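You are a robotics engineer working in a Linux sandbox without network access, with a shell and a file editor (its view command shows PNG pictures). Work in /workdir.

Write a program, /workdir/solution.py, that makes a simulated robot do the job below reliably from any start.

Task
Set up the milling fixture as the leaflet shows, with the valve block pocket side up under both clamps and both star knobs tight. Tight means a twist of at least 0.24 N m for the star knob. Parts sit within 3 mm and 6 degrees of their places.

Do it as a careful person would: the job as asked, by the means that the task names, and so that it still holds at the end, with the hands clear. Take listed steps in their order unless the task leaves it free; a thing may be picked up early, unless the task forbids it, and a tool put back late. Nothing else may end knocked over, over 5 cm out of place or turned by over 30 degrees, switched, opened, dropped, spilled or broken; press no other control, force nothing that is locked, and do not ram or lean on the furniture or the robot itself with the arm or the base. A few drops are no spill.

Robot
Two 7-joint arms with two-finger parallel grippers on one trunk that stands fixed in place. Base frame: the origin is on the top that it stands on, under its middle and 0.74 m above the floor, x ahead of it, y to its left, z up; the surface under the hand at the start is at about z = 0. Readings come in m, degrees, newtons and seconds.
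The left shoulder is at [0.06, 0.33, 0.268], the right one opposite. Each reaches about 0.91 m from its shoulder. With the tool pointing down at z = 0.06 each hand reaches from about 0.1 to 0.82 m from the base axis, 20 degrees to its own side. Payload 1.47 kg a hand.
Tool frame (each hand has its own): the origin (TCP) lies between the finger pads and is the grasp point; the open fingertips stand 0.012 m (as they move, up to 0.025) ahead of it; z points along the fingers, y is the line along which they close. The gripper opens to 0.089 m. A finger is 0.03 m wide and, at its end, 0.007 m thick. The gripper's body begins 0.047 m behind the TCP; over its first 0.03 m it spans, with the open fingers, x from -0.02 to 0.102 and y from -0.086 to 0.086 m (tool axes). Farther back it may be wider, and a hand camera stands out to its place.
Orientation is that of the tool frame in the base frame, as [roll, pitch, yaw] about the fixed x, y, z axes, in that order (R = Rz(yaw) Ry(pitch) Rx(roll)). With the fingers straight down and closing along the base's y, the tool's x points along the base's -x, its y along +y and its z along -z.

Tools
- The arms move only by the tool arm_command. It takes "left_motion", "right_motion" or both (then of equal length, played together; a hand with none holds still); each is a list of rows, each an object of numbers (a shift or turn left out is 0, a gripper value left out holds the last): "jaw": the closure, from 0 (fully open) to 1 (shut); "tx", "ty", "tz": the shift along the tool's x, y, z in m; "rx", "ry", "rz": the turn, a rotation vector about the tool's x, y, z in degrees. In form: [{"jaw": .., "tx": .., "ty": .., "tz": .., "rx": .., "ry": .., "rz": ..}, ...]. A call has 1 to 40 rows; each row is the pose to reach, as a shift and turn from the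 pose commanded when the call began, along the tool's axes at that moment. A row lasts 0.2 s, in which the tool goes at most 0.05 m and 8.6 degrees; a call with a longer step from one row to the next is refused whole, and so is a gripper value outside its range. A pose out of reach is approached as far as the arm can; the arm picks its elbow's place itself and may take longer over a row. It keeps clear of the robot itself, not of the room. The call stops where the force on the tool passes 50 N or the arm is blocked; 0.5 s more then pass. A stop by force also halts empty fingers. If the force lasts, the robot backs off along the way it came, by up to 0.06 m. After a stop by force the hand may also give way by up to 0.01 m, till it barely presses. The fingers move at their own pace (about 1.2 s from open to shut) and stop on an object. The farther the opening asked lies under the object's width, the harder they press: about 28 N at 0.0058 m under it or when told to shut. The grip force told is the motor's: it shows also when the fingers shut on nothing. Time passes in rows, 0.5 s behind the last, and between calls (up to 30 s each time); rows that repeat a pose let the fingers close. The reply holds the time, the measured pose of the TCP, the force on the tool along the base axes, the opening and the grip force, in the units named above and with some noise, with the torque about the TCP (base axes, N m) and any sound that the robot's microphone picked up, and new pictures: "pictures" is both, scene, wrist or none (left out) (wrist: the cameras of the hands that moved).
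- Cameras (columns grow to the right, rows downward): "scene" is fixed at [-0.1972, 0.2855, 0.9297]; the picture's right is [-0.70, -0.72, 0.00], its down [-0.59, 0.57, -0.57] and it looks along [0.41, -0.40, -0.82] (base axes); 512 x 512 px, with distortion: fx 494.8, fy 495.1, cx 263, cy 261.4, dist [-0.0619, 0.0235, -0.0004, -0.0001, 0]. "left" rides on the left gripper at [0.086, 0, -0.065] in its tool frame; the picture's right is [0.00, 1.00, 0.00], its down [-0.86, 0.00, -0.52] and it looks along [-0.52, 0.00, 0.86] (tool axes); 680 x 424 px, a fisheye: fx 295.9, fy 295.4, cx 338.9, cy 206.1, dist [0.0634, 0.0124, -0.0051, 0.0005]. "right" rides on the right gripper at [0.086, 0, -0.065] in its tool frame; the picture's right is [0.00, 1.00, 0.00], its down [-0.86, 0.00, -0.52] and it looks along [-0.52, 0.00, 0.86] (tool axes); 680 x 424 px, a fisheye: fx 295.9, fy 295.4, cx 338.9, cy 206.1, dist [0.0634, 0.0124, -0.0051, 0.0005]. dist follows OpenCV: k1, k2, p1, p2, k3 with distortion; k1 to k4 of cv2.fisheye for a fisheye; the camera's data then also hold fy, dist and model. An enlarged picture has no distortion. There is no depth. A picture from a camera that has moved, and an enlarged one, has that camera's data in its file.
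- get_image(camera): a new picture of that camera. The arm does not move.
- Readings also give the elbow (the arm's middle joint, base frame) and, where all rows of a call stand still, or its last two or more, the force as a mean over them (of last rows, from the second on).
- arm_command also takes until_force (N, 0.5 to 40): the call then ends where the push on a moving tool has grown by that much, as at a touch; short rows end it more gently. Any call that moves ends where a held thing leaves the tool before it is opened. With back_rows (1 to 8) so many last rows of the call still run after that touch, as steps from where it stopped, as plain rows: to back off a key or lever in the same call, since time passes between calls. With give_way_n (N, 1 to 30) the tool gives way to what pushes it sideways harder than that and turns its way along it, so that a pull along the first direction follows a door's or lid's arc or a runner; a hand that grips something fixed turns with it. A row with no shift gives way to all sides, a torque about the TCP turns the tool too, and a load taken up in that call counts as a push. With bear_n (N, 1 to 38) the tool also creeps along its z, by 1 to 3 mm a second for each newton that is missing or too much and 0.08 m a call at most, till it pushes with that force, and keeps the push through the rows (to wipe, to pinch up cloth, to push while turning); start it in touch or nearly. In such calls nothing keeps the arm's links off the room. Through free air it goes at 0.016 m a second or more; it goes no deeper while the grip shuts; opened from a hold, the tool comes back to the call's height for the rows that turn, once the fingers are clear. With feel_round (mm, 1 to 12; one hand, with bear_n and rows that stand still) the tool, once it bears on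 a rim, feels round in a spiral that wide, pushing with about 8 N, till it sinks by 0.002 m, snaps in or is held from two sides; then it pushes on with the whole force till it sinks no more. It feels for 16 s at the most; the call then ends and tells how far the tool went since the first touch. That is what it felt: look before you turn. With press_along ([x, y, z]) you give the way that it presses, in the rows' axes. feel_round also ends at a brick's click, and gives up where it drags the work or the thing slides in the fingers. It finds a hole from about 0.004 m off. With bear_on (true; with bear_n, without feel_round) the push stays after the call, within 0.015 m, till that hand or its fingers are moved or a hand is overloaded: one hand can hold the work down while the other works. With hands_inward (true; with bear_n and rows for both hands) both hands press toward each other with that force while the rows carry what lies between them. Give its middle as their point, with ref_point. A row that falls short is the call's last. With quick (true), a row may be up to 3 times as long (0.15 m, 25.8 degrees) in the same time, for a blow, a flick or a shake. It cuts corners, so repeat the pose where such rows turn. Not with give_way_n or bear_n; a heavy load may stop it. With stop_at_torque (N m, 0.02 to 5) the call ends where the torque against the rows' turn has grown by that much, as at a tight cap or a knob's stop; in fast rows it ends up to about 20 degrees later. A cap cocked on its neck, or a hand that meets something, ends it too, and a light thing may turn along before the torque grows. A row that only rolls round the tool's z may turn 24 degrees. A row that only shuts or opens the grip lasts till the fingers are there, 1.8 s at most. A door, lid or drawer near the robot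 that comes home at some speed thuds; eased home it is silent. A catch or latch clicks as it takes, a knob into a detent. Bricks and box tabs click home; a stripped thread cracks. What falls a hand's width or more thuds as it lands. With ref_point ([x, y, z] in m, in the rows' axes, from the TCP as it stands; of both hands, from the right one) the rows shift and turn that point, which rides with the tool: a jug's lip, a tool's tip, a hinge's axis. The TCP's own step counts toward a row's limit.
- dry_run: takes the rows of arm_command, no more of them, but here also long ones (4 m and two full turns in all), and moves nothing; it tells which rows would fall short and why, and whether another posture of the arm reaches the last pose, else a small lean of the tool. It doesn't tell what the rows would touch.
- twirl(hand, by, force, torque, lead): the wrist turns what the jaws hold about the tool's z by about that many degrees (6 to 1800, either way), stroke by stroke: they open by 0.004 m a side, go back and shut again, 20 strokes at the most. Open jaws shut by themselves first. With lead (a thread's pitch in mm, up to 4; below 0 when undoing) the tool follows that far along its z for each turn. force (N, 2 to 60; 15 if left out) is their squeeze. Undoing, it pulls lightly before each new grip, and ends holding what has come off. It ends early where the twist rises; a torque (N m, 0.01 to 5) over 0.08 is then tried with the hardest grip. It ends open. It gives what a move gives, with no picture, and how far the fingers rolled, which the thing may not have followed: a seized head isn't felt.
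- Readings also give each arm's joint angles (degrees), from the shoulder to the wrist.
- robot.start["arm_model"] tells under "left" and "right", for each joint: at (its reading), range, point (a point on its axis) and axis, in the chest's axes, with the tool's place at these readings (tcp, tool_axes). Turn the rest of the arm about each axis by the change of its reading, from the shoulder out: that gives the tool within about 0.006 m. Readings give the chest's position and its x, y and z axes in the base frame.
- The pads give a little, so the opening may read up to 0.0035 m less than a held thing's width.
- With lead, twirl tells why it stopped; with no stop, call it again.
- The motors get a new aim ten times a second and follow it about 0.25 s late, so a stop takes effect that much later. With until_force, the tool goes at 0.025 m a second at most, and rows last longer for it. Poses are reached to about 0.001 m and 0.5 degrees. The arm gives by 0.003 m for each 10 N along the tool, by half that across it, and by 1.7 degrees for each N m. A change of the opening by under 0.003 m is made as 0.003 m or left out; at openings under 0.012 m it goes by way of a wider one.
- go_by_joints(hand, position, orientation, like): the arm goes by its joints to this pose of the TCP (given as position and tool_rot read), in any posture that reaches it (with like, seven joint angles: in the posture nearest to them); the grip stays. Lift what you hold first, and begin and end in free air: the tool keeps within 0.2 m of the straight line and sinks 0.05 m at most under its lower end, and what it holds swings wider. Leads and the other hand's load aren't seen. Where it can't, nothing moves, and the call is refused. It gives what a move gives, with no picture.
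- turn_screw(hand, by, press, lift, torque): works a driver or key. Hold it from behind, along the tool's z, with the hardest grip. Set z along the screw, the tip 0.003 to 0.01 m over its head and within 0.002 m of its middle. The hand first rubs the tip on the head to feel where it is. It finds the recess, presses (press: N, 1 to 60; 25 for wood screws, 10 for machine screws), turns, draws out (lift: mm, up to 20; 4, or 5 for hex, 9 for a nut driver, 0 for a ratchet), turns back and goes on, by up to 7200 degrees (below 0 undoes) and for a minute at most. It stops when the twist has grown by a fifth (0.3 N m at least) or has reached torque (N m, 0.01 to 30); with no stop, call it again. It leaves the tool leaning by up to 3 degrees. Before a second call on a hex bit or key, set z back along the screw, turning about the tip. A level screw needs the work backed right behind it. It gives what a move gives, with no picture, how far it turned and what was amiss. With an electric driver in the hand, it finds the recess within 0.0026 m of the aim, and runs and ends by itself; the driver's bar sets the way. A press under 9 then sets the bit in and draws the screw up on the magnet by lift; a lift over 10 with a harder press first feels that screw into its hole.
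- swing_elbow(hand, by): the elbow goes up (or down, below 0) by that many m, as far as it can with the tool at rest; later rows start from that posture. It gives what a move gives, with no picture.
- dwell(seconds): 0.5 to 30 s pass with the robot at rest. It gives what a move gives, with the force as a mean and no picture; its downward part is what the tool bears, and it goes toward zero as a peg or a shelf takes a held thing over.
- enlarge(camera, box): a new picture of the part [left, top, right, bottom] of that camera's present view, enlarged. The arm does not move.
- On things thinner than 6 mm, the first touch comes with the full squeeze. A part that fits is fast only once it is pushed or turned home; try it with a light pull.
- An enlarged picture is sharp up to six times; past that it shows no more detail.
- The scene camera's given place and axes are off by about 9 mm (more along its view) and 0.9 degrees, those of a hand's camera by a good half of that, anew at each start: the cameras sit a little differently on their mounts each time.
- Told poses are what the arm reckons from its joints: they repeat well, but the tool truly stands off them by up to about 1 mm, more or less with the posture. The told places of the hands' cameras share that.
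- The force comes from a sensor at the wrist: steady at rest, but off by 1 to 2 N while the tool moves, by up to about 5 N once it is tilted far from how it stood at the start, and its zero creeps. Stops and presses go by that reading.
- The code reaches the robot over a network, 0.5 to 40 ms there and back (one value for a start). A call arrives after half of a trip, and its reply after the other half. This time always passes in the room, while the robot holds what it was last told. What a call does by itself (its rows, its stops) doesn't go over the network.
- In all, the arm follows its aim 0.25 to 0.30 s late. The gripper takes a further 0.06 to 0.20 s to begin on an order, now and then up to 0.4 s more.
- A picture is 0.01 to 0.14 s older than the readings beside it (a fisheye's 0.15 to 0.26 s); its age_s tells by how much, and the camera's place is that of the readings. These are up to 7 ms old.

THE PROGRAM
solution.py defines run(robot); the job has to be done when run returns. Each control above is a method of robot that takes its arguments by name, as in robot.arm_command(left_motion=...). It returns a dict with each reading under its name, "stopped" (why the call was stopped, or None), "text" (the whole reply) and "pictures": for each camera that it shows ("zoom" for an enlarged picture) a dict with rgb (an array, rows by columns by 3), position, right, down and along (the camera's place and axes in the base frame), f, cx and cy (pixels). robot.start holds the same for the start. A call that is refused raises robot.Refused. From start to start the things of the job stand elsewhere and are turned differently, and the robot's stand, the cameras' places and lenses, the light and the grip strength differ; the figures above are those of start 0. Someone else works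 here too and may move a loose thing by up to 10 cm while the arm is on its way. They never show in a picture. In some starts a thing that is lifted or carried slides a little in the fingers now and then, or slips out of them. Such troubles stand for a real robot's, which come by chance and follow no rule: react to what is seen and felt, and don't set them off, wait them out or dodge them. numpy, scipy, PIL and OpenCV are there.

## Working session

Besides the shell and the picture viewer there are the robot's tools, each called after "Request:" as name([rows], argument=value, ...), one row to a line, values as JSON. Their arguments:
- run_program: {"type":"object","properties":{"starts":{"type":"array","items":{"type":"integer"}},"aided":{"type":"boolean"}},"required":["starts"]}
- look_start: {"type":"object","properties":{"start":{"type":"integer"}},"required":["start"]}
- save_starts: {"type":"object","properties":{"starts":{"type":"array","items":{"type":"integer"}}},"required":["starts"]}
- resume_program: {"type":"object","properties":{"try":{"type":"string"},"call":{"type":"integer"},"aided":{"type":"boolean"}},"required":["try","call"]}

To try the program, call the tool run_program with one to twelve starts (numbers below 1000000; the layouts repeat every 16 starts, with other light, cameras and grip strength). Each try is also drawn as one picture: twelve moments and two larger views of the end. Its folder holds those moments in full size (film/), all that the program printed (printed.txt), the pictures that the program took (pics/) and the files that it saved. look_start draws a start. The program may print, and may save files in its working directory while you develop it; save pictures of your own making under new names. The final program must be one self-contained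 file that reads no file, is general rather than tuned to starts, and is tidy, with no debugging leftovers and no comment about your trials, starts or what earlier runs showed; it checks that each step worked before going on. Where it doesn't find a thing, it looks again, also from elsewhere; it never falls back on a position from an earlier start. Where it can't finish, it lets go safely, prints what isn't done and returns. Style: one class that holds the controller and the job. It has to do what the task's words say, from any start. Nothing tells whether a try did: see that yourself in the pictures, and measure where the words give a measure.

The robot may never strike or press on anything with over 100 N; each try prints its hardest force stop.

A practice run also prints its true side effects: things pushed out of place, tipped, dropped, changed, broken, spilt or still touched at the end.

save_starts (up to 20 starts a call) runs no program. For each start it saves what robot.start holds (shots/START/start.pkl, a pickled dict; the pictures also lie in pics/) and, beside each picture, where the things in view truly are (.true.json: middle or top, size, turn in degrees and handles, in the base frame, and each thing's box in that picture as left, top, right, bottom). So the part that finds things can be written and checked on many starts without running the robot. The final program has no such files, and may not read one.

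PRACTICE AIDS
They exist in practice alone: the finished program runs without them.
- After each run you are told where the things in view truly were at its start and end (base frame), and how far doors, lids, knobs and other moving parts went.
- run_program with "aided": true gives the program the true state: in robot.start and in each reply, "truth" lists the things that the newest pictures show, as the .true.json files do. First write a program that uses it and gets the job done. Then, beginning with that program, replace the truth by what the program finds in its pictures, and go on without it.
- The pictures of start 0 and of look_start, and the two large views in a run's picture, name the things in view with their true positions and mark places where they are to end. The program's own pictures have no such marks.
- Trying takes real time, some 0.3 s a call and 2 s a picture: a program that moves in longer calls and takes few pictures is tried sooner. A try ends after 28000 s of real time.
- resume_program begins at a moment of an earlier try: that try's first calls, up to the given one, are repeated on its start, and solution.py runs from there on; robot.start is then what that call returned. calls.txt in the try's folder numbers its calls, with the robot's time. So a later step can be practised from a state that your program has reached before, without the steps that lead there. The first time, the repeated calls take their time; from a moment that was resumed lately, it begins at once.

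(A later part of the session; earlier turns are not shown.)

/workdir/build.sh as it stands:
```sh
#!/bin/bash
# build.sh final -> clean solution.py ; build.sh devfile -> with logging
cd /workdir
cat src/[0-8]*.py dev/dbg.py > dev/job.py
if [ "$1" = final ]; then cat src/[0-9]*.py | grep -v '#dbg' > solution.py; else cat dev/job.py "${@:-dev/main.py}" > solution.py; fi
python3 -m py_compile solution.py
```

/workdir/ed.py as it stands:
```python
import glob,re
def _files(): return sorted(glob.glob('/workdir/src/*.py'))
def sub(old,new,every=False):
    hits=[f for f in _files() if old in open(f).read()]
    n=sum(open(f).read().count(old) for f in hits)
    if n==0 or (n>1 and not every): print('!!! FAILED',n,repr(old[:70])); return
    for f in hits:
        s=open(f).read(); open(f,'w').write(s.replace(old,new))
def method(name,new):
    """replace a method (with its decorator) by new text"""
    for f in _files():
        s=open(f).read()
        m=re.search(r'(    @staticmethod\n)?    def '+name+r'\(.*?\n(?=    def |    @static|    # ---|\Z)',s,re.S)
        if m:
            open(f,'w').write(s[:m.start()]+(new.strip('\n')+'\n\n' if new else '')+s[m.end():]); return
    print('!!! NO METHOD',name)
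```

```bash
cd /workdir && sed -n 1851,2319p solution.py
```

```text
                raise Slipped(place)

    def feel_to(self, hand, tool, force, stride):
        """Goes to a pose unless something pushes back first; tells how far from the pose the tool ended."""
        self.follow(hand, [tool], stride, until_force=force)
        return norm(self.tool(hand)[:3, 3] - tool[:3, 3])

    def rise(self, hand, height):
        return self.move(hand, shifted(self.tool(hand), UP * height), 0.008)

    def stand_off(self, hand, tool, part, opening):
        """The pose, back along the fingers from a grasp, at which they are clear of the part and its neighbours."""
        ways = np.arange(0.025, 0.09, 0.005)
        tools = [backed(tool, way) for way in ways]
        ahead = apply(inverse(tool) @ part.pose, part.shape.hull)[:, 2].min()
        clear = (self.clearance(hand, tools, opening)[0] > 0.012) & (ways + ahead > fingertip(opening) + 0.012)
        return tools[clear.argmax() if clear.any() else 6]

    def close_up(self, hand, part, frame, margin, more=()):
        """An enlarged picture of a part at a pose, with a margin round it."""
        points = apply(frame, part.shape.hull)[:, None] + margin * np.r_[np.eye(3), -np.eye(3)]
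        return self.photograph(hand, np.concatenate([points.reshape(-1, 3), *more]))

    def lift_off(self, height):
        """Lifts the gripped part with a limited pull; false, with the part given up, if it is stuck.

        A knob on its stud that withstands a light pull has caught the thread, and stays gripped where it is.
        """
        held, tool = self.held, self.tool(self.held.hand)
        on_stud = held.part.kind == "knob" and held.part.stowed
        held.part.stowed = held.part.leaning = False
        pull, stride = (8, 1.5 * MM) if on_stud else (25, 4 * MM)
        if self.feel_to(held.hand, shifted(tool, UP * height), pull, stride) > 5 * MM:
            self.move(held.hand, tool, 4 * MM)
            held.threaded = on_stud
            self.held = held if on_stud else None
        return self.held is not None

    def pick(self, part, plan):
        """Takes a part as planned, after a last look from just before it; true if it is held."""
        hand = plan.hand
        self.set_gap(hand, plan.opening)
        above = self.stand_off(hand, plan.tool, part, plan.opening)
        if not self.travel(hand, above):
            self.failures.append((hand, plan.tool))
            return False
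        view = self.close_up(hand, part, part.pose, 0.01)
        others = [self.plate, self.holder] + self.parts
        frame = self.pinpoint([view], part, part.pose, others, 7 * MM)
        match = self.match(view, part, frame, others)
        again = any(norm(tool[:3, 3] - plan.tool[:3, 3]) < 0.04 for _, tool in self.failures)
        if match.score < (0.42 if again or norm(apply(frame, part.shape.middle) - middle(part)) < 2 * MM else 0.6):
            self.phantoms += [(part.kind, middle(part))] * again
            self.failures.append((hand, plan.tool))
            self.forget(part)
            return False
        tool, above = (frame @ inverse(part.pose) @ one for one in (plan.tool, above))
        part.pose = frame
        self.move(hand, backed(above, -6 * MM), exact=True)
        if self.feel_to(hand, tool, 5, 5 * MM) < 2.5 * MM:
            self.move(hand, tool, exact=True)
            self.set_gap(hand, 0)
            if abs(self.gap(hand) - plan.width) < 2.5 * MM:
                miss = (inverse(self.tool(hand)) @ tool)[:3, 3] * (1, 0, 1)
                self.held = Record(hand=hand, part=part, gap=self.gap(hand), in_hand=shifted(plan.in_hand, miss),
                                   contact=plan.contact, threaded=False)
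                if self.lift_off(plan.lift):
                    return True
            self.set_gap(hand, plan.opening)
            self.phantoms += [(part.kind, middle(part))] * again
            self.forget(part)
        self.move(hand, above, 0.01)
        self.failures.append((hand, plan.tool))
        return False

    def nudge(self, part, plan):
        """Pushes a part along the bench as planned; it then has to be found anew."""
        hand = plan.hand
        self.set_gap(hand, 0)
        if self.travel(hand, shifted(plan.tool, UP * 0.04)):
            self.move(hand, shifted(plan.tool, UP * 0.035), exact=True)
            if self.feel_to(hand, plan.tool, 5, 3 * MM) < 2.5 * MM:
                self.feel_to(hand, shifted(plan.tool, plan.way), 8, 3 * MM)
                self.move(hand, shifted(self.tool(hand), -unit(plan.way) * 4 * MM), 3 * MM)
                part.pose = shifted(part.pose, self.tool(hand)[:3, 3] - plan.tool[:3, 3])
            self.rise(hand, 0.04)
            self.forget(part)
        self.failures.append((hand, plan.tool))

    def measure_hold(self, views):
        """Finds how the held part truly sits between the pads; false if it takes another picture to tell.

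        Of two pictures with different backgrounds, poses far from the expected one are tried too.
        """
        held, pivot, others = self.held, pose(self.held.contact), [self.plate] + self.parts

        def moved(in_hand, values):
            return pivot @ twist(values) @ inverse(pivot) @ in_hand

        def surprise(in_hand):
            change = untwist(inverse(pivot) @ in_hand @ inverse(held.in_hand) @ pivot)
            return 0.012 * norm(change[:3]) / MM + 0.004 * np.degrees(norm(change[3:]))

        def fitted(rough, shift, turn):
            spread = np.r_[np.array([shift, 0.6, shift]) * MM, np.radians([0.4, turn, 0.4])]
            best = self.settle(views, held.part, lambda values: [view.tool @ moved(rough, values) for view in views],
                               spread, others)
            in_hand = moved(rough, best)
            scores = [self.match(view, held.part, view.tool @ in_hand, others).score for view in views]
            return np.mean(scores) - surprise(in_hand), in_hand

        fits = [fitted(held.in_hand, 0.9, 1.5)]
        for view in views if len(views) > 1 else ():
            slides = (self.camera(view)[:3, 1], 3 * MM, range(-4, 5, 2)), (UP, 0.012, range(-60, 61, 4))
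            for way, span, turns in slides:
                frames = [view.tool @ moved(held.in_hand, (0, 0, 0, 0, turn, 0)) for turn in np.radians(turns)]
                axes = way, view.tool[:3, 1] * 2 * MM / span
                found = self.sweep(view, held.part, frames, axes, span, others, span / 15)
                found = [(score, inverse(view.tool) @ frame) for score, frame in found]
                found.sort(key=lambda entry: surprise(entry[1]) - entry[0])
                fits += [fitted(rough, 1.5, 3) for _, rough in found[:3]]
        score, in_hand = max(fits, key=lambda fit: fit[0])
        if score < (0.62 if len(views) == 1 else 0.33):
            return False
        held.in_hand = in_hand
        return True

    def present(self, goal):
        """Brings the held part over the best pose of a goal and measures it there; gives the choice, or None."""
        held = self.held
        for _ in range(5):
            choice = self.plan_place(goal)
            if choice is None:
                break
            if not self.travel(held.hand, shifted(choice.tool, UP * goal.lift)):
                self.failures.append((held.hand, choice.tool))
                continue
            mouth = choice.target @ pose(held.part.shape.middle)
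            mouth = np.r_[mouth[:2, 3], apply(choice.target, held.part.shape.hull)[:, 2].min() + goal.lift - HOVER]
            before, rim = held.in_hand, mouth + ring(0.014, 0)
            choice.view = self.close_up(held.hand, held.part, self.tool(held.hand) @ before, 0.008, [rim])
            if not self.measure_hold([choice.view]):
                self.rise(held.hand, 0.025)
                second = self.close_up(held.hand, held.part, self.tool(held.hand) @ before, 0.012)
                self.measure_hold([choice.view, second])
            change = untwist(held.in_hand @ inverse(before))
            if norm(change[:3]) < 4 * MM and norm(change[3:]) < np.radians(5):
                return choice
        return None

    def release(self, opening, frame):
        """Lets go of the held part, which then rests at the given pose, and draws the hand clear of it."""
        held, self.held = self.held, None
        held.part.pose = frame
        self.set_gap(held.hand, opening)
        self.move(held.hand, self.stand_off(held.hand, self.tool(held.hand), held.part, opening), 0.008)

    def put_down(self, goal):
        """Sets the held part on the bench, or topples it there; false if no pose of the goal can be reached."""
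        hand, part = self.held.hand, self.held.part
        for last in (False, False, True):
            choice = self.present(goal)
            if choice is None:
                return False
            tool = choice.target @ inverse(self.held.in_hand)
            self.move(hand, shifted(tool, UP * (goal.lift - 3 * MM)), 0.008, exact=True)
            self.feel_to(hand, shifted(tool, -UP * 4 * MM), 3, 1.5 * MM)
            if last or self.tool(hand)[2, 3] - tool[2, 3] < 4 * MM:
                break
            self.rise(hand, goal.lift)
            goal.costs = goal.costs + 9 * (norm(goal.frames[:, :3, 3] - choice.target[:3, 3]) < 0.06)
        self.release(choice.opening, choice.target)
        if goal.topples:
            self.forget(part)
        return True

    def in_seat(self, view, part, target, depth):
        """A part's pose in line with its seat as a view shows it, and how well that matches."""
        others = [self.plate] + self.parts
        frames = [shifted(target, UP * rise) @ pose(yaw=yaw) for rise in np.arange(-1 * MM, depth + 3 * MM, 0.7 * MM)
                  for yaw in (range(0, 60, 4) if part.kind == "knob" else (0,))]
        frames.sort(key=lambda frame: -self.match(view, part, frame, others).score)
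        frames = [self.refine([view], part, frame, (0.6, 0.6, 1.5, 0.5, 0.5, 3), others)
                  for frame in frames[:len(frames) // 40 + 3]]
        frame = max(frames, key=lambda frame: self.match(view, part, frame, others).score)
        match = self.match(view, part, frame, others)
        return Record(frame=frame, rise=frame[2, 3] - target[2, 3], score=match.score * min(1, match.share / 0.3))

    def seating(self, hand, part, target, depth):
        """How a part sits in its seat, from a new picture taken where the hand is."""
        view = self.close_up(hand, part, target, 0.008, [apply(target, part.shape.hull) + UP * depth])
        return self.in_seat(view, part, target, depth)

    def perched(self, views, seat):
        """A part that hangs askew on the stud of a seat, as two views show it; or None."""
        part, others = self.thing(seat.kind, None), [self.plate] + self.parts
        tip = pose(np.r_[STUDS[int(seat.pose[0, 3] < 0)], STUD_TOP] * MM)
        hanging = inverse(tip) @ shifted(seat.pose, UP * (seat.depth - 3 * MM))
        frames = [self.plate.pose @ shifted(tip, -UP * sunk) @ pose(yaw=side, tilt=tilt) @ pose(yaw=yaw - side)
                  @ hanging
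                  for tilt in range(0, 50, 12) for side in range(0, 360 if tilt else 1, 30)
                  for sunk in np.arange(0, seat.depth if tilt < 20 else MM, 6 * MM)
                  for yaw in range(0, PERIODS.get(seat.kind, 1), 10)]
        for view, count in zip(views, (60, 10)):
            found = self.sweep(view, part, frames, self.camera(view)[:3, :2].T, 4 * MM, others, 0.9 * MM)
            frames = [frame for _, frame in found[:count]]
        for frame in frames:
            frame = self.refine(views, part, frame, (2, 2, 2, 6, 6, 6), others)
            merit = min(self.match(view, part, frame, others).score for view in views)
            if merit > part.merit:
                part.pose, part.merit = frame, merit
        part.stowed, part.leaning = seat.kind != "knob", True
        return part if part.merit > 0.55 and not self.phantom(part) else None

    def two_views(self, part, slant, rise=0.0):
        """Close pictures of a part, and of the space up to a rise above it, from two sides if they are reached."""
        points = np.concatenate([apply(part.pose, part.shape.hull) + shift for shift in (-0.008, 0.008, UP * rise)])
        views = []
        for _ in range(2):
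            yaws = [yaw_and_lean(view.tool)[0] for view in views]
            viewpoints = self.unlike(self.viewpoints(middle(part), 0.2, slant), yaws)
            views += filter(None, [self.look_from(viewpoints, points)])
        return views

    def check_seat(self, seat):
        """Looks whether a stray part has got into a seat, wholly or part of the way; gives it or None."""
        part = self.thing(seat.kind, self.plate.pose @ seat.pose)
        views = self.two_views(part, 35, seat.depth)
        found = [self.in_seat(view, part, self.plates[view.hand] @ seat.pose, seat.depth) for view in views]
        rises = [fit.rise for fit in found]
        if found and np.mean([fit.score for fit in found]) > 0.6 and np.ptp(rises) < 2.5 * MM:
            part.pose, part.stowed = found[-1].frame, True
            part.seated = np.mean(rises) < SEAT_TOLERANCE and part.kind != "knob"
        else:
            part = self.perched(views, seat) if len(views) == 2 and seat.kind in ON_STUDS else None
        self.parts += filter(None, [part])
        return part

    def twirl(self, hand, way):
        """Turns the knob between the jaws some turns in (1) or out (-1); true if the twist rose to the full torque."""
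        self.state = self.robot.twirl(hand=hand, by=1800 * way, force=20, torque=KNOB_TORQUE * (1 if way > 0 else 2),
                                      lead=KNOB_PITCH * way)
        return "rose to the torque" in (self.state["stopped"] or "")

    def screw_down(self, hand, part, target, seat):
        """Runs a knob that sits on its stud down till it is tight; false if it came off, or jammed and was undone."""
        held, self.held = self.held, None
        part.pose = target
        held.in_hand[2, 3] = KNOB_GRIP
        for _ in range(8):
            tight = self.twirl(hand, 1)
            if self.gap(hand) < held.gap + 0.01:
                self.set_gap(hand, held.gap + 0.016)
            fit = self.seating(hand, part, target, seat.depth)
            if fit.score < 0.5:
                break
            part.pose = fit.frame
            if tight and fit.rise < 1.5 * MM:
                return True
            yaw = heading(fit.frame[:3, 0])
            yaw += 60 * round(wrap(yaw_and_lean(self.tool(hand))[0] - yaw) / 60)
            self.move(hand, tool_pose(fit.frame[:3, 3] + UP * KNOB_GRIP, yaw), 4 * MM, exact=True)
            if tight:
                self.twirl(hand, -1)
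                if abs(self.gap(hand) - held.gap) < 3 * MM:
                    self.held = held
                    return False
        self.forget(part)
        return False

    def press_in(self, hand, part, target, seat):
        """Lets go of a part once it is seen or felt to be home; true if it then still sits there."""
        short = apply(self.tool(hand) @ self.held.in_hand - target, part.shape.middle)[2]
        fit = self.seating(hand, part, target, seat.depth)
        if (fit.rise if fit.score > 0.6 else max(short, -short - 4 * MM)) > SEAT_TOLERANCE:
            return False
        self.release(self.held.opening, target)
        fit = self.seating(hand, part, target, seat.depth)
        if fit.score > 0.5 and fit.rise < SEAT_TOLERANCE:
            return True
        self.forget(part)
        return False

    def lower(self, goal):
        """Brings the held part down into its seat, feeling for it if need be; gives the seat's pose, or None."""
        hand, choice = self.held.hand, self.present(goal)
        if choice is None:
            return None
        plate = self.refine([choice.view], self.plate, self.plates[hand], (1.2, 1.2, 0, 0, 0, 0), self.parts)
        target = plate @ inverse(self.plate.pose) @ choice.target
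        tool = target @ inverse(self.held.in_hand)
        self.held.opening = choice.opening
        self.move(hand, shifted(tool, UP * (goal.seat.depth + 4 * MM)), 0.01, exact=True)
        self.feel_to(hand, shifted(tool, -UP * 5 * MM), 10, 1.5 * MM)
        if self.tool(hand)[2, 3] - tool[2, 3] > 1.5 * MM:
            self.command(hand, [{}] * 3, bear_n=12, feel_round=4, press_along=(-self.tool(hand)[2, :3]).tolist())
            self.check_hold(hand)
        return target

    def insert(self, goal):
        """Sets the held part into its seat and lets go; true if it is then seen to sit there."""
        held, seat = self.held, goal.seat
        fasten = self.screw_down if seat.kind == "knob" else self.press_in
        for _ in range(3):
            target = self.plates[held.hand] @ seat.pose if held.threaded else self.lower(goal)
            if target is None:
                break
            held.part.seated = fasten(held.hand, held.part, target, seat)
            tool, held.threaded = target @ inverse(held.in_hand), False
            way_up = max(0.01, tool[2, 3] + goal.lift - self.tool(held.hand)[2, 3])
            if self.held and not self.lift_off(way_up):
                self.set_gap(held.hand, held.opening)
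                self.forget(held.part)
            if self.held is None:
                self.rise(held.hand, way_up)
                break
            self.failures.append((held.hand, tool))
        return held.part.seated

    # -------------------------------------------------------------------------------------- the job

    def plan_way_clear(self, part, seat):
        """A loose neighbour that keeps the hand from a part, with a plan to move it away; or None."""
        near = [other for other in self.loose() if other is not part and norm(middle(other) - middle(part)) < 0.14]
        parts, self.parts = self.parts, [other for other in self.parts if not any(other is one for one in near)]
        helps = near and self.plan(part, self.bench_goal(part, seat, self.rests_ahead(part)[-1]), 12.0)
        self.parts = parts
        if helps:
            cloud = apply(helps.tool, np.concatenate(self.hand_points(helps.opening)))
            near.sort(key=lambda other: distance(other.shape.solids, apply(inverse(other.pose), cloud)).min())
            for other in near:
                plan = self.plan(other, self.bench_goal(other, seat, self.rests_ahead(other)[-1], middle(part)), 12.0)
                if plan:
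                    return other, plan
        return None

    def look_closer(self, part, slant):
        """Places a part anew from two close pictures; if they don't show it, it is searched for."""
        views, others = self.two_views(part, slant), [self.plate, self.holder] + self.parts
        if views:
            part.pose = self.pinpoint(views, part, part.pose, others)
            if max(self.match(view, part, part.pose, others).score for view in views) < 0.45:
                self.phantoms.append((part.kind, middle(part)))
                self.forget(part)
                self.find_missing(middle(part), (0.09, 0.09))

    def next_move(self, seat):
        """The nearest loose part that suits a seat and can be grasped, with its plan; else a move that frees one.

        If there is neither, the parts are looked at more closely and planned for again.
        """
        place = (self.plate.pose @ seat.pose)[:3, 3]
        for slant in (10, 25, None):
            wanted = sorted(self.loose(seat.kind), key=lambda part: norm(middle(part) - place))
            if not wanted:
                raise Unfinished(f"no {seat.kind} was found")
            for part in wanted:
                plan = self.plan_next(part, seat)
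                if plan:
                    return part, plan
            for part in wanted:
                move = self.plan_way_clear(part, seat) or (part, self.plan_nudge(part))
                if move[1]:
                    return move
            for part in wanted if slant else ():
                self.look_closer(part, slant)
        raise Unfinished(f"the {seat.kind} cannot be grasped where it lies")

    def set_aside(self, seat):
        """Puts the held part on the bench, in any way that it rests; if need be, it falls the last millimetres."""
        part = self.held.part
        for drop in (0, 0.006, 0.015):
            for rest in ((0, 0), (90, 0), (180, 0), (90, 90), (45, 0)):
                goal = self.bench_goal(part, seat, rest)
                goal.frames[:, 2, 3] += drop
                goal.topples = drop > 0 or rest != (0, 0)
                if self.put_down(goal):
                    return
        raise Unfinished(f"the {part.kind} could not be put down")

    def plan_ahead(self, seats):
        """A part that the fixture would hem in before its turn, with a plan to move it away and its seat; or None."""
        parts, built = self.parts, [self.thing(seat.kind, self.plate.pose @ seat.pose) for seat in seats]
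        for part in self.loose():
            if overlap(part, self.plate) > -0.1:
                last = max(k for k, seat in enumerate(seats) if seat.kind == part.kind)
                goal = self.bench_goal(part, seats[last], self.rests_ahead(part)[-1])
                self.parts = [part] + built[:last]
                later = self.plan(part, goal, 12.0)
                self.parts = parts
                if later is None or later.cost > 7:
                    limit = later.cost - 2 if later else 12.0
                    plan = self.plan(part, goal, limit) or self.plan(part, goal, limit, thorough=True)
                    if plan:
                        return part, plan, seats[last]
        return None

    def carry_out(self, part, plan, seat):
        """Makes a planned move, and looks for what gets lost in it; true if the seat is then filled."""
        try:
            if plan.goal is None:
                self.nudge(part, plan)
            elif self.pick(part, plan):
                if plan.goal.seat is None:
                    seat.relays += 1
                    self.put_down(plan.goal)
                elif self.insert(plan.goal):
                    return True
                if self.held:
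                    self.set_aside(seat)
            focus = middle(part)
        except Slipped as slip:
            focus = slip.args[0]
        for reach in (0.02, np.inf):
            if seat.kind in self.missing() and norm((focus - (self.plate.pose @ seat.pose)[:3, 3])[:2]) < reach:
                part = self.check_seat(seat)
                if part and part.seated:
                    return True
            self.find_missing(focus, (0.09, 0.09))
        return False

    def fill(self, seat):
        """Brings a part of the right kind into a seat."""
        if not any(self.carry_out(*self.next_move(seat), seat) for _ in range(14)):
            raise Unfinished(f"the {seat.kind} would not go into its seat")

    def find_missing(self, focus, spread):
        """Searches till no part is missing; if that fails, the places taken for phantoms count again."""
        if self.missing():
            self.search(focus, np.array(spread))
        if self.missing():
            self.phantoms = []

    def withdraw(self):
        """Sets down what a hand still holds, and takes both hands clear of the work."""
        if self.held:
            hand = self.held.hand
            try:
                self.feel_to(hand, shifted(self.tool(hand), -UP * self.tool(hand)[2, 3]), 3, 5 * MM)
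                self.release(min(FULL_GAP, self.held.gap + 0.012), self.tool(hand) @ self.held.in_hand)
            except Slipped:
                print("A part has slipped from the hand.")
        for hand in HANDS:
            self.park(hand)

    def run(self):
        seats = [Record(kind=kind, pose=pose(np.array(place) * MM, yaw), depth=depth * MM, relays=0)
                 for kind, place, yaw, depth in SEATS]
        try:
            self.survey()
            for _ in range(2):
                self.find_missing(self.plate.pose[:3, 3], (0.2, 0.3))
                self.hunting = True
            for _ in range(5):
                move = self.plan_ahead(seats)
                if move is None:
                    break
                self.carry_out(*move)
            while seats:
                self.fill(seats[0])
                seats.pop(0)
            print("The fixture is set up and both knobs are tight.")
        except (Unfinished, ValueError, self.robot.Refused) as reason:
            print(f"Not done: {reason}. Still to be fitted: {', '.join(seat.kind for seat in seats)}.")
        self.withdraw()


def run(robot):
    FixtureJob(robot).run()
```

```bash
cd /workdir && grep -n -B3 -A4 "except Slipped as slip" src/*.py && cat > tmp/e.py <<'E'
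from ed import *
sub('''        except Slipped as slip:
''','''        except Slipped as slip:
            print(f"The {part.kind} slipped from the fingers; looking for it.")
''')
E
PYTHONPATH=. python3 tmp/e.py && ./build.sh final && diff /tmp/final_038.py solution.py; grep -c dbg solution.py; awk 'length>120' solution.py | wc -l; python3 tmp/unused.py; python3 -c "import solution; print('imports ok')"
```

```text
src/70_job.py-95-                if self.held:
src/70_job.py-96-                    self.set_aside(seat)
src/70_job.py-97-            focus = middle(part)
src/70_job.py:98:        except Slipped as slip:
src/70_job.py-99-            focus = slip.args[0]
src/70_job.py-100-            log('  SLIPPED', self.state["clock"], focus)  #dbg
src/70_job.py-101-        for reach in (0.02, np.inf):
src/70_job.py-102-            if seat.kind in self.missing() and norm((focus - (self.plate.pose @ seat.pose)[:3, 3])[:2]) < reach:
2262a2263
>             print(f"The {part.kind} slipped from the fingers; looking for it.")
0
0
unused method __init__
unused func run
undefined lathe at
imports ok
```

Request:
run_program(starts=[144,147,151,152,154,155,156,158,159,164,166,173], aided=false)

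```text
start 144: the program ran to its end; ended at 1407 s after 717 calls; force stops 0; side effects: none; picture: runs/039_start144/film.png
truly, at the start (base frame, m): rest button middle [0.334, -0.189, 0.013], turned 49.0 degrees; rest button middle [0.107, -0.552, 0.013], turned 30.0 degrees; rest button middle [0.407, -0.529, 0.013], turned -77.0 degrees; thick locating pin middle [0.124, -0.093, 0.023], turned -91.0 degrees; thin locating pin middle [0.336, -0.391, 0.029], turned -89.0 degrees; tooling ball middle [0.131, -0.21, 0.027], turned 47.0 degrees; valve block middle [0.196, 0.205, 0.012], turned -41.0 degrees; heel post middle [0.464, -0.465, 0.01], turned -105.0 degrees; strap clamp middle [0.344, 0.045, 0.006], turned -136.0 degrees; thick washer middle [0.393, -0.338, 0.032], turned -89.0 degrees; heel post middle [0.143, -0.401, 0.028], turned -108.0 degrees; strap clamp middle [0.36, 0.168, 0.006], turned 47.0 degrees; thick washer middle [0.394, -0.39, 0.032], turned -89.0 degrees; star knob middle [0.328, -0.055, 0.014], turned 31.0 degrees; star knob middle [0.161, 0.059, 0.014], turned -13.0 degrees; leaflet middle [0.554, -0.132, 0.133], turned -89.0 degrees
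truly, at the end (base frame, m): rest button middle [0.212, -0.096, 0.03], turned -65.0 degrees; rest button middle [0.23, -0.204, 0.029], turned 14.0 degrees; rest button middle [0.248, -0.096, 0.029], turned -17.0 degrees; thick locating pin middle [0.218, -0.126, 0.039], turned -61.0 degrees; thin locating pin middle [0.218, -0.176, 0.039], turned -29.0 degrees; tooling ball middle [0.286, -0.15, 0.044], turned 27.0 degrees; valve block middle [0.23, -0.15, 0.054], turned -90.0 degrees; heel post middle [0.23, -0.266, 0.045], turned 44.0 degrees; strap clamp middle [0.23, -0.06, 0.072], turned 90.0 degrees; thick washer middle [0.23, -0.066, 0.081], turned -1.0 degrees; heel post middle [0.23, -0.034, 0.045], turned 11.0 degrees; strap clamp middle [0.23, -0.24, 0.072], turned -90.0 degrees; thick washer middle [0.23, -0.234, 0.081], turned -48.0 degrees; star knob middle [0.23, -0.066, 0.098], turned -87.0 degrees; star knob middle [0.23, -0.234, 0.098], turned -29.0 degrees
The button slipped from the fingers; looking for it.
The button slipped from the fingers; looking for it.
The fixture is set up and both knobs are tight.

start 147: the program ran to its end; ended at 1332 s after 666 calls; force stops 0; side effects: none; picture: runs/039_start147/film.png
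truly, at the start (base frame, m): rest button middle [0.265, 0.149, 0.013], turned -143.0 degrees; rest button middle [0.094, -0.007, 0.013], turned 123.0 degrees; rest button middle [0.336, 0.27, 0.013], turned 160.0 degrees; thick locating pin middle [0.415, -0.055, 0.023], turned -165.0 degrees; thin locating pin middle [0.313, 0.042, 0.029], turned -87.0 degrees; tooling ball middle [0.167, 0.141, 0.027], turned -178.0 degrees; valve block middle [0.05, 0.513, 0.012], turned -82.0 degrees; heel post middle [0.219, 0.063, 0.028], turned -87.0 degrees; strap clamp middle [0.162, 0.718, 0.006], turned -68.0 degrees; thick washer middle [0.368, 0.097, 0.032], turned -87.0 degrees; heel post middle [0.217, -0.113, 0.028], turned 174.0 degrees; strap clamp middle [0.344, 0.494, 0.006], turned -21.0 degrees; thick washer middle [0.371, 0.045, 0.032], turned -87.0 degrees; star knob middle [0.334, 0.4, 0.014], turned 130.0 degrees; star knob middle [0.376, 0.624, 0.014], turned 62.0 degrees; fixture parts holder middle [0.314, 0.016, 0.017], turned -87.0 degrees
truly, at the end (base frame, m): rest button middle [0.248, 0.354, 0.029], turned 86.0 degrees; rest button middle [0.23, 0.246, 0.029], turned 174.0 degrees; rest button middle [0.212, 0.354, 0.029], turned 169.0 degrees; thick locating pin middle [0.218, 0.324, 0.039], turned -141.0 degrees; thin locating pin middle [0.218, 0.274, 0.039], turned 170.0 degrees; tooling ball middle [0.286, 0.3, 0.044], turned 102.0 degrees; valve block middle [0.23, 0.3, 0.054], turned -90.0 degrees; heel post middle [0.23, 0.416, 0.045], turned 33.0 degrees; strap clamp middle [0.23, 0.21, 0.072], turned -90.0 degrees; thick washer middle [0.23, 0.384, 0.081], turned 0.0 degrees; heel post middle [0.23, 0.184, 0.045], turned 175.0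 degrees; strap clamp middle [0.23, 0.39, 0.072], turned 90.0 degrees; thick washer middle [0.23, 0.216, 0.081], turned -74.0 degrees; star knob middle [0.23, 0.384, 0.098], turned 109.0 degrees; star knob middle [0.23, 0.216, 0.098], turned -50.0 degrees
The fixture is set up and both knobs are tight.

start 151: the program ran to its end; ended at 1341 s after 681 calls; force stops 0; side effects: none; picture: runs/039_start151/film.png
truly, at the start (base frame, m): rest button middle [0.466, -0.346, 0.013], turned -46.0 degrees; rest button middle [0.186, -0.623, 0.013], turned 85.0 degrees; rest button middle [0.171, -0.325, 0.013], turned 179.0 degrees; thick locating pin middle [0.113, -0.568, 0.023], turned -118.0 degrees; thin locating pin middle [0.318, -0.495, 0.029], turned -81.0 degrees; tooling ball middle [0.362, -0.683, 0.027], turned 18.0 degrees; valve block middle [0.144, -0.007, 0.012], turned -41.0 degrees; heel post middle [0.136, -0.469, 0.028], turned 119.0 degrees; strap clamp middle [0.361, 0.187, 0.006], turned -22.0 degrees; thick washer middle [0.367, -0.435, 0.032], turned -81.0 degrees; heel post middle [0.326, -0.667, 0.01], turned -7.0 degrees; strap clamp middle [0.149, -0.242, 0.006], turned 93.0 degrees; thick washer middle [0.375, -0.486, 0.032], turned -81.0 degrees; star knob middle [0.305, -0.089, 0.014], turned -131.0 degrees; star knob middle [0.158, -0.16, 0.014], turned 94.0 degrees; leaflet middle [0.595, -0.301, 0.133], turned -89.0 degrees
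truly, at the end (base frame, m): rest button middle [0.262, -0.196, 0.03], turned 54.0 degrees; rest button middle [0.28, -0.304, 0.029], turned -145.0 degrees; rest button middle [0.298, -0.196, 0.029], turned -71.0 degrees; thick locating pin middle [0.268, -0.226, 0.039], turned -68.0 degrees; thin locating pin middle [0.268, -0.276, 0.039], turned -22.0 degrees; tooling ball middle [0.336, -0.25, 0.044], turned 66.0 degrees; valve block middle [0.28, -0.25, 0.054], turned -90.0 degrees; heel post middle [0.28, -0.134, 0.045], turned -101.0 degrees; strap clamp middle [0.28, -0.34, 0.072], turned -90.0 degrees; thick washer middle [0.279, -0.166, 0.081], turned -19.0 degrees; heel post middle [0.28, -0.366, 0.045], turned 164.0 degrees; strap clamp middle [0.28, -0.16, 0.072], turned 90.0 degrees; thick washer middle [0.28, -0.334, 0.081], turned -50.0 degrees; star knob middle [0.28, -0.334, 0.098], turned -153.0 degrees; star knob middle [0.28, -0.166, 0.098], turned 32.0 degrees
The fixture is set up and both knobs are tight.

start 152: the program ran to its end; ended at 1302 s after 657 calls; force stops 0; side effects: none; picture: runs/039_start152/film.png
truly, at the start (base frame, m): rest button middle [0.455, -0.308, 0.013], turned 39.0 degrees; rest button middle [0.413, -0.367, 0.013], turned -160.0 degrees; rest button middle [0.181, -0.409, 0.013], turned -72.0 degrees; thick locating pin middle [0.405, -0.162, 0.023], turned 5.0 degrees; thin locating pin middle [0.295, -0.314, 0.029], turned -90.0 degrees; tooling ball middle [0.417, -0.288, 0.027], turned 17.0 degrees; valve block middle [0.166, 0.182, 0.012], turned 179.0 degrees; heel post middle [0.459, -0.117, 0.028], turned 90.0 degrees; strap clamp middle [0.414, 0.236, 0.006], turned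 91.0 degrees; thick washer middle [0.353, -0.262, 0.032], turned -90.0 degrees; heel post middle [0.431, -0.225, 0.028], turned -138.0 degrees; strap clamp middle [0.325, 0.169, 0.006], turned 14.0 degrees; thick washer middle [0.353, -0.314, 0.032], turned -90.0 degrees; star knob middle [0.429, 0.039, 0.014], turned 23.0 degrees; star knob middle [0.237, 0.319, 0.014], turned 117.0 degrees; leaflet middle [0.598, 0.008, 0.133], turned -86.0 degrees
truly, at the end (base frame, m): rest button middle [0.262, 0.004, 0.03], turned 130.0 degrees; rest button middle [0.298, 0.004, 0.029], turned -159.0 degrees; rest button middle [0.28, -0.104, 0.029], turned 78.0 degrees; thick locating pin middle [0.268, -0.026, 0.039], turned 35.0 degrees; thin locating pin middle [0.268, -0.076, 0.039], turned -90.0 degrees; tooling ball middle [0.336, -0.05, 0.044], turned 7.0 degrees; valve block middle [0.28, -0.05, 0.054], turned -90.0 degrees; heel post middle [0.28, 0.066, 0.045], turned 122.0 degrees; strap clamp middle [0.28, -0.14, 0.072], turned -90.0 degrees; thick washer middle [0.28, 0.034, 0.081], turned -79.0 degrees; heel post middle [0.28, -0.166, 0.045], turned -147.0 degrees; strap clamp middle [0.28, 0.04, 0.072], turned 90.0 degrees; thick washer middle [0.28, -0.134, 0.081], turned -80.0 degrees; star knob middle [0.28, 0.034, 0.098], turned -20.0 degrees; star knob middle [0.28, -0.134, 0.098], turned -157.0 degrees
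The fixture is set up and both knobs are tight.

start 154: the program ran to its end; ended at 1205 s after 596 calls; force stops 0; side effects: none; picture: runs/039_start154/film.png
truly, at the start (base frame, m): rest button middle [0.427, 0.211, 0.013], turned -21.0 degrees; rest button middle [0.163, 0.151, 0.013], turned 62.0 degrees; rest button middle [0.155, 0.1, 0.013], turned 10.0 degrees; thick locating pin middle [0.466, 0.223, 0.023], turned -80.0 degrees; thin locating pin middle [0.212, -0.03, 0.029], turned -90.0 degrees; tooling ball middle [0.446, -0.024, 0.027], turned -67.0 degrees; valve block middle [0.145, 0.533, 0.012], turned 45.0 degrees; heel post middle [0.4, 0.067, 0.028], turned 106.0 degrees; strap clamp middle [0.386, 0.501, 0.006], turned 16.0 degrees; thick washer middle [0.27, 0.022, 0.032], turned -90.0 degrees; heel post middle [0.221, -0.208, 0.028], turned -96.0 degrees; strap clamp middle [0.396, 0.598, 0.006], turned -72.0 degrees; thick washer middle [0.27, -0.03, 0.032], turned -90.0 degrees; star knob middle [0.424, 0.326, 0.014], turned -10.0 degrees; star knob middle [0.178, 0.331, 0.014], turned -103.0 degrees; leaflet middle [0.597, 0.183, 0.133], turned -91.0 degrees
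truly, at the end (base frame, m): rest button middle [0.298, 0.304, 0.029], turned 38.0 degrees; rest button middle [0.262, 0.304, 0.03], turned 53.0 degrees; rest button middle [0.28, 0.196, 0.029], turned 20.0 degrees; thick locating pin middle [0.268, 0.274, 0.039], turned -160.0 degrees; thin locating pin middle [0.268, 0.224, 0.039], turned -100.0 degrees; tooling ball middle [0.336, 0.25, 0.044], turned -27.0 degrees; valve block middle [0.28, 0.25, 0.054], turned -90.0 degrees; heel post middle [0.28, 0.366, 0.045], turned 76.0 degrees; strap clamp middle [0.28, 0.34, 0.072], turned 90.0 degrees; thick washer middle [0.28, 0.334, 0.081], turned 170.0 degrees; heel post middle [0.28, 0.134, 0.045], turned -136.0 degrees; strap clamp middle [0.28, 0.16, 0.072], turned -90.0 degrees; thick washer middle [0.28, 0.166, 0.081], turned -80.0 degrees; star knob middle [0.28, 0.334, 0.098], turned -17.0 degrees; star knob middle [0.28, 0.166, 0.098], turned -177.0 degrees
The block slipped from the fingers; looking for it.
The fixture is set up and both knobs are tight.

start 155: the program ran to its end; ended at 1478 s after 736 calls; force stops 0; side effects: none; picture: runs/039_start155/film.png
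truly, at the start (base frame, m): rest button middle [0.405, -0.124, 0.013], turned -101.0 degrees; rest button middle [0.138, -0.405, 0.013], turned 95.0 degrees; rest button middle [0.354, -0.221, 0.013], turned -68.0 degrees; thick locating pin middle [0.147, -0.227, 0.023], turned 99.0 degrees; thin locating pin middle [0.289, -0.383, 0.029], turned -99.0 degrees; tooling ball middle [0.133, -0.139, 0.027], turned -176.0 degrees; valve block middle [0.139, 0.158, 0.012], turned 86.0 degrees; heel post middle [0.097, -0.421, 0.028], turned -101.0 degrees; strap clamp middle [0.109, -0.032, 0.006], turned -113.0 degrees; thick washer middle [0.355, -0.341, 0.032], turned -99.0 degrees; heel post middle [0.339, -0.271, 0.028], turned 176.0 degrees; strap clamp middle [0.253, 0.088, 0.006], turned -1.0 degrees; thick washer middle [0.347, -0.392, 0.032], turned -99.0 degrees; star knob middle [0.467, 0.244, 0.014], turned -151.0 degrees; star knob middle [0.38, 0.103, 0.014], turned 153.0 degrees; leaflet middle [0.541, -0.06, 0.133], turned -91.0 degrees
truly, at the end (base frame, m): rest button middle [0.212, -0.046, 0.03], turned 6.0 degrees; rest button middle [0.23, -0.154, 0.029], turned -123.0 degrees; rest button middle [0.248, -0.046, 0.029], turned 3.0 degrees; thick locating pin middle [0.218, -0.076, 0.039], turned 50.0 degrees; thin locating pin middle [0.218, -0.126, 0.039], turned -149.0 degrees; tooling ball middle [0.286, -0.1, 0.044], turned 4.0 degrees; valve block middle [0.23, -0.101, 0.054], turned -90.0 degrees; heel post middle [0.23, -0.216, 0.045], turned -61.0 degrees; strap clamp middle [0.23, -0.19, 0.072], turned -90.0 degrees; thick washer middle [0.23, -0.017, 0.081], turned -40.0 degrees; heel post middle [0.23, 0.016, 0.045], turned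 -124.0 degrees; strap clamp middle [0.23, -0.011, 0.072], turned 90.0 degrees; thick washer middle [0.23, -0.184, 0.081], turned -48.0 degrees; star knob middle [0.23, -0.184, 0.098], turned 27.0 degrees; star knob middle [0.23, -0.016, 0.098], turned 85.0 degrees
The fixture is set up and both knobs are tight.

start 156: the program ran to its end; ended at 1492 s after 728 calls; force stops 0; side effects: none; picture: runs/039_start156/film.png
truly, at the start (base frame, m): rest button middle [0.247, -0.578, 0.013], turned 8.0 degrees; rest button middle [0.406, -0.416, 0.013], turned -6.0 degrees; rest button middle [0.17, -0.302, 0.013], turned 30.0 degrees; thick locating pin middle [0.124, -0.461, 0.023], turned -48.0 degrees; thin locating pin middle [0.293, -0.393, 0.029], turned -95.0 degrees; tooling ball middle [0.347, -0.561, 0.027], turned 152.0 degrees; valve block middle [0.075, 0.149, 0.012], turned 90.0 degrees; heel post middle [0.325, -0.308, 0.01], turned 87.0 degrees; strap clamp middle [0.418, -0.097, 0.006], turned -23.0 degrees; thick washer middle [0.355, -0.346, 0.032], turned -95.0 degrees; heel post middle [0.402, -0.545, 0.01], turned 56.0 degrees; strap clamp middle [0.126, 0.014, 0.006], turned 40.0 degrees; thick washer middle [0.351, -0.398, 0.032], turned -95.0 degrees; star knob middle [0.591, 0.075, 0.014], turned -9.0 degrees; star knob middle [0.31, 0.091, 0.014], turned -89.0 degrees
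truly, at the end (base frame, m): rest button middle [0.28, -0.204, 0.029], turned 147.0 degrees; rest button middle [0.298, -0.096, 0.029], turned 4.0 degrees; rest button middle [0.262, -0.096, 0.03], turned -130.0 degrees; thick locating pin middle [0.268, -0.126, 0.039], turned -29.0 degrees; thin locating pin middle [0.268, -0.176, 0.039], turned -51.0 degrees; tooling ball middle [0.336, -0.15, 0.044], turned -168.0 degrees; valve block middle [0.28, -0.15, 0.054], turned -90.0 degrees; heel post middle [0.28, -0.266, 0.045], turned -126.0 degrees; strap clamp middle [0.28, -0.06, 0.072], turned 90.0 degrees; thick washer middle [0.28, -0.066, 0.081], turned -39.0 degrees; heel post middle [0.28, -0.034, 0.045], turned 17.0 degrees; strap clamp middle [0.28, -0.24, 0.072], turned -90.0 degrees; thick washer middle [0.28, -0.234, 0.081], turned -61.0 degrees; star knob middle [0.28, -0.234, 0.098], turned 150.0 degrees; star knob middle [0.28, -0.066, 0.098], turned -146.0 degrees
The fixture is set up and both knobs are tight.

start 158: the program ran to its end; ended at 1387 s after 711 calls; force stops 0; side effects: none; picture: runs/039_start158/film.png
truly, at the start (base frame, m): rest button middle [0.297, -0.01, 0.008], turned -179.0 degrees; rest button middle [0.157, -0.17, 0.013], turned -164.0 degrees; rest button middle [0.194, -0.068, 0.013], turned 115.0 degrees; thick locating pin middle [0.392, -0.01, 0.023], turned 15.0 degrees; thin locating pin middle [0.295, -0.114, 0.029], turned -90.0 degrees; tooling ball middle [0.4, 0.03, 0.027], turned -141.0 degrees; valve block middle [0.206, 0.402, 0.012], turned 166.0 degrees; heel post middle [0.221, -0.271, 0.01], turned 175.0 degrees; strap clamp middle [0.552, 0.503, 0.006], turned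 145.0 degrees; thick washer middle [0.353, -0.062, 0.032], turned -90.0 degrees; heel post middle [0.401, -0.086, 0.028], turned 2.0 degrees; strap clamp middle [0.376, 0.233, 0.006], turned -84.0 degrees; thick washer middle [0.353, -0.114, 0.032], turned -90.0 degrees; star knob middle [0.063, 0.161, 0.014], turned 87.0 degrees; star knob middle [0.359, 0.372, 0.014], turned 96.0 degrees; leaflet middle [0.539, 0.211, 0.133], turned -86.0 degrees
truly, at the end (base frame, m): rest button middle [0.28, 0.096, 0.029], turned 74.0 degrees; rest button middle [0.298, 0.204, 0.029], turned 176.0 degrees; rest button middle [0.262, 0.204, 0.03], turned 164.0 degrees; thick locating pin middle [0.268, 0.174, 0.039], turned 25.0 degrees; thin locating pin middle [0.268, 0.124, 0.039], turned -20.0 degrees; tooling ball middle [0.336, 0.15, 0.044], turned 160.0 degrees; valve block middle [0.28, 0.15, 0.054], turned -90.0 degrees; heel post middle [0.28, 0.034, 0.045], turned 5.0 degrees; strap clamp middle [0.28, 0.06, 0.072], turned -90.0 degrees; thick washer middle [0.28, 0.233, 0.081], turned -60.0 degrees; heel post middle [0.28, 0.266, 0.045], turned 93.0 degrees; strap clamp middle [0.28, 0.24, 0.072], turned 90.0 degrees; thick washer middle [0.28, 0.066, 0.081], turned -80.0 degrees; star knob middle [0.28, 0.066, 0.098], turned 84.0 degrees; star knob middle [0.28, 0.234, 0.098], turned 82.0 degrees
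The fixture is set up and both knobs are tight.

start 159: the program ran to its end; ended at 1182 s after 566 calls; force stops 0; side effects: none; picture: runs/039_start159/film.png
truly, at the start (base frame, m): rest button middle [0.366, 0.004, 0.013], turned 31.0 degrees; rest button middle [0.139, -0.258, 0.013], turned -62.0 degrees; rest button middle [0.391, -0.408, 0.013], turned 179.0 degrees; thick locating pin middle [0.394, -0.267, 0.023], turned -143.0 degrees; thin locating pin middle [0.272, -0.287, 0.029], turned -83.0 degrees; tooling ball middle [0.163, -0.15, 0.027], turned -68.0 degrees; valve block middle [0.275, 0.22, 0.012], turned -94.0 degrees; heel post middle [0.432, -0.187, 0.028], turned -148.0 degrees; strap clamp middle [0.066, 0.194, 0.006], turned 126.0 degrees; thick washer middle [0.323, -0.229, 0.032], turned -83.0 degrees; heel post middle [0.373, -0.165, 0.028], turned 31.0 degrees; strap clamp middle [0.178, 0.117, 0.006], turned 172.0 degrees; thick washer middle [0.329, -0.28, 0.032], turned -83.0 degrees; star knob middle [0.359, 0.372, 0.014], turned 48.0 degrees; star knob middle [0.432, 0.248, 0.014], turned -142.0 degrees; leaflet middle [0.586, 0.035, 0.133], turned -93.0 degrees
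truly, at the end (base frame, m): rest button middle [0.262, 0.004, 0.03], turned 91.0 degrees; rest button middle [0.298, 0.004, 0.029], turned -162.0 degrees; rest button middle [0.28, -0.104, 0.029], turned -73.0 degrees; thick locating pin middle [0.268, -0.026, 0.039], turned -72.0 degrees; thin locating pin middle [0.268, -0.076, 0.039], turned -80.0 degrees; tooling ball middle [0.336, -0.05, 0.044], turned 12.0 degrees; valve block middle [0.28, -0.05, 0.054], turned -90.0 degrees; heel post middle [0.28, -0.166, 0.045], turned 151.0 degrees; strap clamp middle [0.28, -0.14, 0.072], turned -90.0 degrees; thick washer middle [0.28, 0.034, 0.081], turned -70.0 degrees; heel post middle [0.28, 0.066, 0.045], turned 112.0 degrees; strap clamp middle [0.28, 0.04, 0.072], turned 90.0 degrees; thick washer middle [0.28, -0.134, 0.081], turned -80.0 degrees; star knob middle [0.28, -0.134, 0.098], turned -77.0 degrees; star knob middle [0.28, 0.034, 0.098], turned 122.0 degrees
The fixture is set up and both knobs are tight.

start 164: the program ran to its end; ended at 1435 s after 747 calls; force stops 0; side effects: none; picture: runs/039_start164/film.png
truly, at the start (base frame, m): rest button middle [0.378, -0.23, 0.013], turned -10.0 degrees; rest button middle [0.433, -0.518, 0.013], turned -74.0 degrees; rest button middle [0.089, -0.453, 0.013], turned 151.0 degrees; thick locating pin middle [0.061, -0.531, 0.006], turned -82.0 degrees; thin locating pin middle [0.173, -0.532, 0.029], turned -97.0 degrees; tooling ball middle [0.255, -0.64, 0.027], turned -75.0 degrees; valve block middle [0.158, 0.043, 0.012], turned -175.0 degrees; heel post middle [0.066, -0.624, 0.028], turned 121.0 degrees; strap clamp middle [0.239, -0.039, 0.006], turned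 18.0 degrees; thick washer middle [0.238, -0.488, 0.032], turned -97.0 degrees; heel post middle [0.175, -0.324, 0.028], turned 95.0 degrees; strap clamp middle [0.249, 0.151, 0.006], turned -85.0 degrees; thick washer middle [0.231, -0.54, 0.032], turned -97.0 degrees; star knob middle [0.353, 0.019, 0.014], turned -145.0 degrees; star knob middle [0.38, -0.283, 0.014], turned -98.0 degrees; fixture parts holder middle [0.17, -0.558, 0.017], turned -97.0 degrees
truly, at the end (base frame, m): rest button middle [0.262, -0.196, 0.03], turned -131.0 degrees; rest button middle [0.28, -0.304, 0.029], turned 72.0 degrees; rest button middle [0.298, -0.196, 0.029], turned 121.0 degrees; thin locating pin middle [0.268, -0.276, 0.039], turned 24.0 degrees; tooling ball middle [0.336, -0.25, 0.044], turned -54.0 degrees; valve block middle [0.28, -0.25, 0.054], turned -90.0 degrees; heel post middle [0.28, -0.366, 0.045], turned -142.0 degrees; strap clamp middle [0.28, -0.16, 0.072], turned 90.0 degrees; thick washer middle [0.28, -0.166, 0.081], turned -21.0 degrees; heel post middle [0.28, -0.134, 0.045], turned -154.0 degrees; strap clamp middle [0.28, -0.34, 0.072], turned -90.0 degrees; thick washer middle [0.28, -0.334, 0.081], turned -50.0 degrees; star knob middle [0.28, -0.334, 0.098], turned -149.0 degrees; star knob middle [0.28, -0.166, 0.098], turned -29.0 degrees
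The thick pin slipped from the fingers; looking for it.
The fixture is set up and both knobs are tight.

start 166: the program ran to its end; ended at 1199 s after 610 calls; force stops 0; side effects: none; picture: runs/039_start166/film.png
truly, at the start (base frame, m): rest button middle [0.165, -0.155, 0.013], turned 161.0 degrees; rest button middle [0.379, -0.457, 0.013], turned 3.0 degrees; rest button middle [0.175, -0.282, 0.013], turned -47.0 degrees; thick locating pin middle [0.406, 0.018, 0.023], turned -164.0 degrees; thin locating pin middle [0.381, -0.315, 0.029], turned -100.0 degrees; tooling ball middle [0.277, -0.373, 0.027], turned 90.0 degrees; valve block middle [0.116, 0.171, 0.012], turned 118.0 degrees; heel post middle [0.146, -0.208, 0.028], turned -164.0 degrees; strap clamp middle [0.296, 0.401, 0.006], turned -3.0 degrees; thick washer middle [0.448, -0.274, 0.032], turned -100.0 degrees; heel post middle [0.366, -0.188, 0.028], turned 32.0 degrees; strap clamp middle [0.397, -0.074, 0.006], turned 70.0 degrees; thick washer middle [0.439, -0.325, 0.032], turned -100.0 degrees; star knob middle [0.32, 0.114, 0.014], turned -81.0 degrees; star knob middle [0.353, 0.23, 0.014], turned -168.0 degrees; leaflet middle [0.574, 0.048, 0.133], turned -87.0 degrees
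truly, at the end (base frame, m): rest button middle [0.262, 0.004, 0.03], turned 121.0 degrees; rest button middle [0.28, -0.104, 0.029], turned 173.0 degrees; rest button middle [0.298, 0.004, 0.03], turned -147.0 degrees; thick locating pin middle [0.268, -0.026, 0.039], turned -132.0 degrees; thin locating pin middle [0.268, -0.076, 0.039], turned 10.0 degrees; tooling ball middle [0.336, -0.05, 0.044], turned 100.0 degrees; valve block middle [0.28, -0.05, 0.054], turned -90.0 degrees; heel post middle [0.28, -0.166, 0.045], turned 77.0 degrees; strap clamp middle [0.28, -0.14, 0.072], turned -90.0 degrees; thick washer middle [0.28, 0.034, 0.081], turned -50.0 degrees; heel post middle [0.28, 0.066, 0.045], turned 143.0 degrees; strap clamp middle [0.28, 0.04, 0.072], turned 90.0 degrees; thick washer middle [0.28, -0.134, 0.081], turned -60.0 degrees; star knob middle [0.28, 0.034, 0.098], turned -152.0 degrees; star knob middle [0.28, -0.134, 0.098], turned 142.0 degrees
The fixture is set up and both knobs are tight.

start 173: the program ran to its end; ended at 1264 s after 611 calls; force stops 0; side effects: none; picture: runs/039_start173/film.png
truly, at the start (base frame, m): rest button middle [0.452, -0.31, 0.013], turned 3.0 degrees; rest button middle [0.155, -0.154, 0.013], turned 10.0 degrees; rest button middle [0.176, -0.452, 0.013], turned 7.0 degrees; thick locating pin middle [0.422, -0.026, 0.023], turned -44.0 degrees; thin locating pin middle [0.302, -0.37, 0.029], turned -89.0 degrees; tooling ball middle [0.396, -0.474, 0.027], turned 81.0 degrees; valve block middle [0.145, 0.135, 0.012], turned 157.0 degrees; heel post middle [0.181, -0.24, 0.028], turned -134.0 degrees; strap clamp middle [0.486, 0.19, 0.006], turned -174.0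 degrees; thick washer middle [0.359, -0.317, 0.032], turned -89.0 degrees; heel post middle [0.219, -0.567, 0.028], turned 132.0 degrees; strap clamp middle [0.288, 0.067, 0.006], turned -138.0 degrees; thick washer middle [0.36, -0.369, 0.032], turned -89.0 degrees; star knob middle [0.281, 0.197, 0.014], turned 35.0 degrees; star knob middle [0.162, -0.105, 0.014], turned 108.0 degrees; fixture parts holder middle [0.303, -0.396, 0.017], turned -89.0 degrees
truly, at the end (base frame, m): rest button middle [0.298, -0.096, 0.03], turned 143.0 degrees; rest button middle [0.262, -0.096, 0.03], turned -40.0 degrees; rest button middle [0.28, -0.204, 0.029], turned 137.0 degrees; thick locating pin middle [0.268, -0.126, 0.039], turned -65.0 degrees; thin locating pin middle [0.268, -0.176, 0.039], turned -141.0 degrees; tooling ball middle [0.336, -0.15, 0.044], turned 80.0 degrees; valve block middle [0.28, -0.15, 0.054], turned -90.0 degrees; heel post middle [0.28, -0.034, 0.045], turned 106.0 degrees; strap clamp middle [0.28, -0.24, 0.072], turned -90.0 degrees; thick washer middle [0.28, -0.066, 0.081], turned -81.0 degrees; heel post middle [0.28, -0.266, 0.045], turned 152.0 degrees; strap clamp middle [0.28, -0.06, 0.072], turned 90.0 degrees; thick washer middle [0.28, -0.234, 0.081], turned -60.0 degrees; star knob middle [0.28, -0.234, 0.098], turned -58.0 degrees; star knob middle [0.28, -0.066, 0.098], turned 28.0 degrees
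The fixture is set up and both knobs are tight.
```

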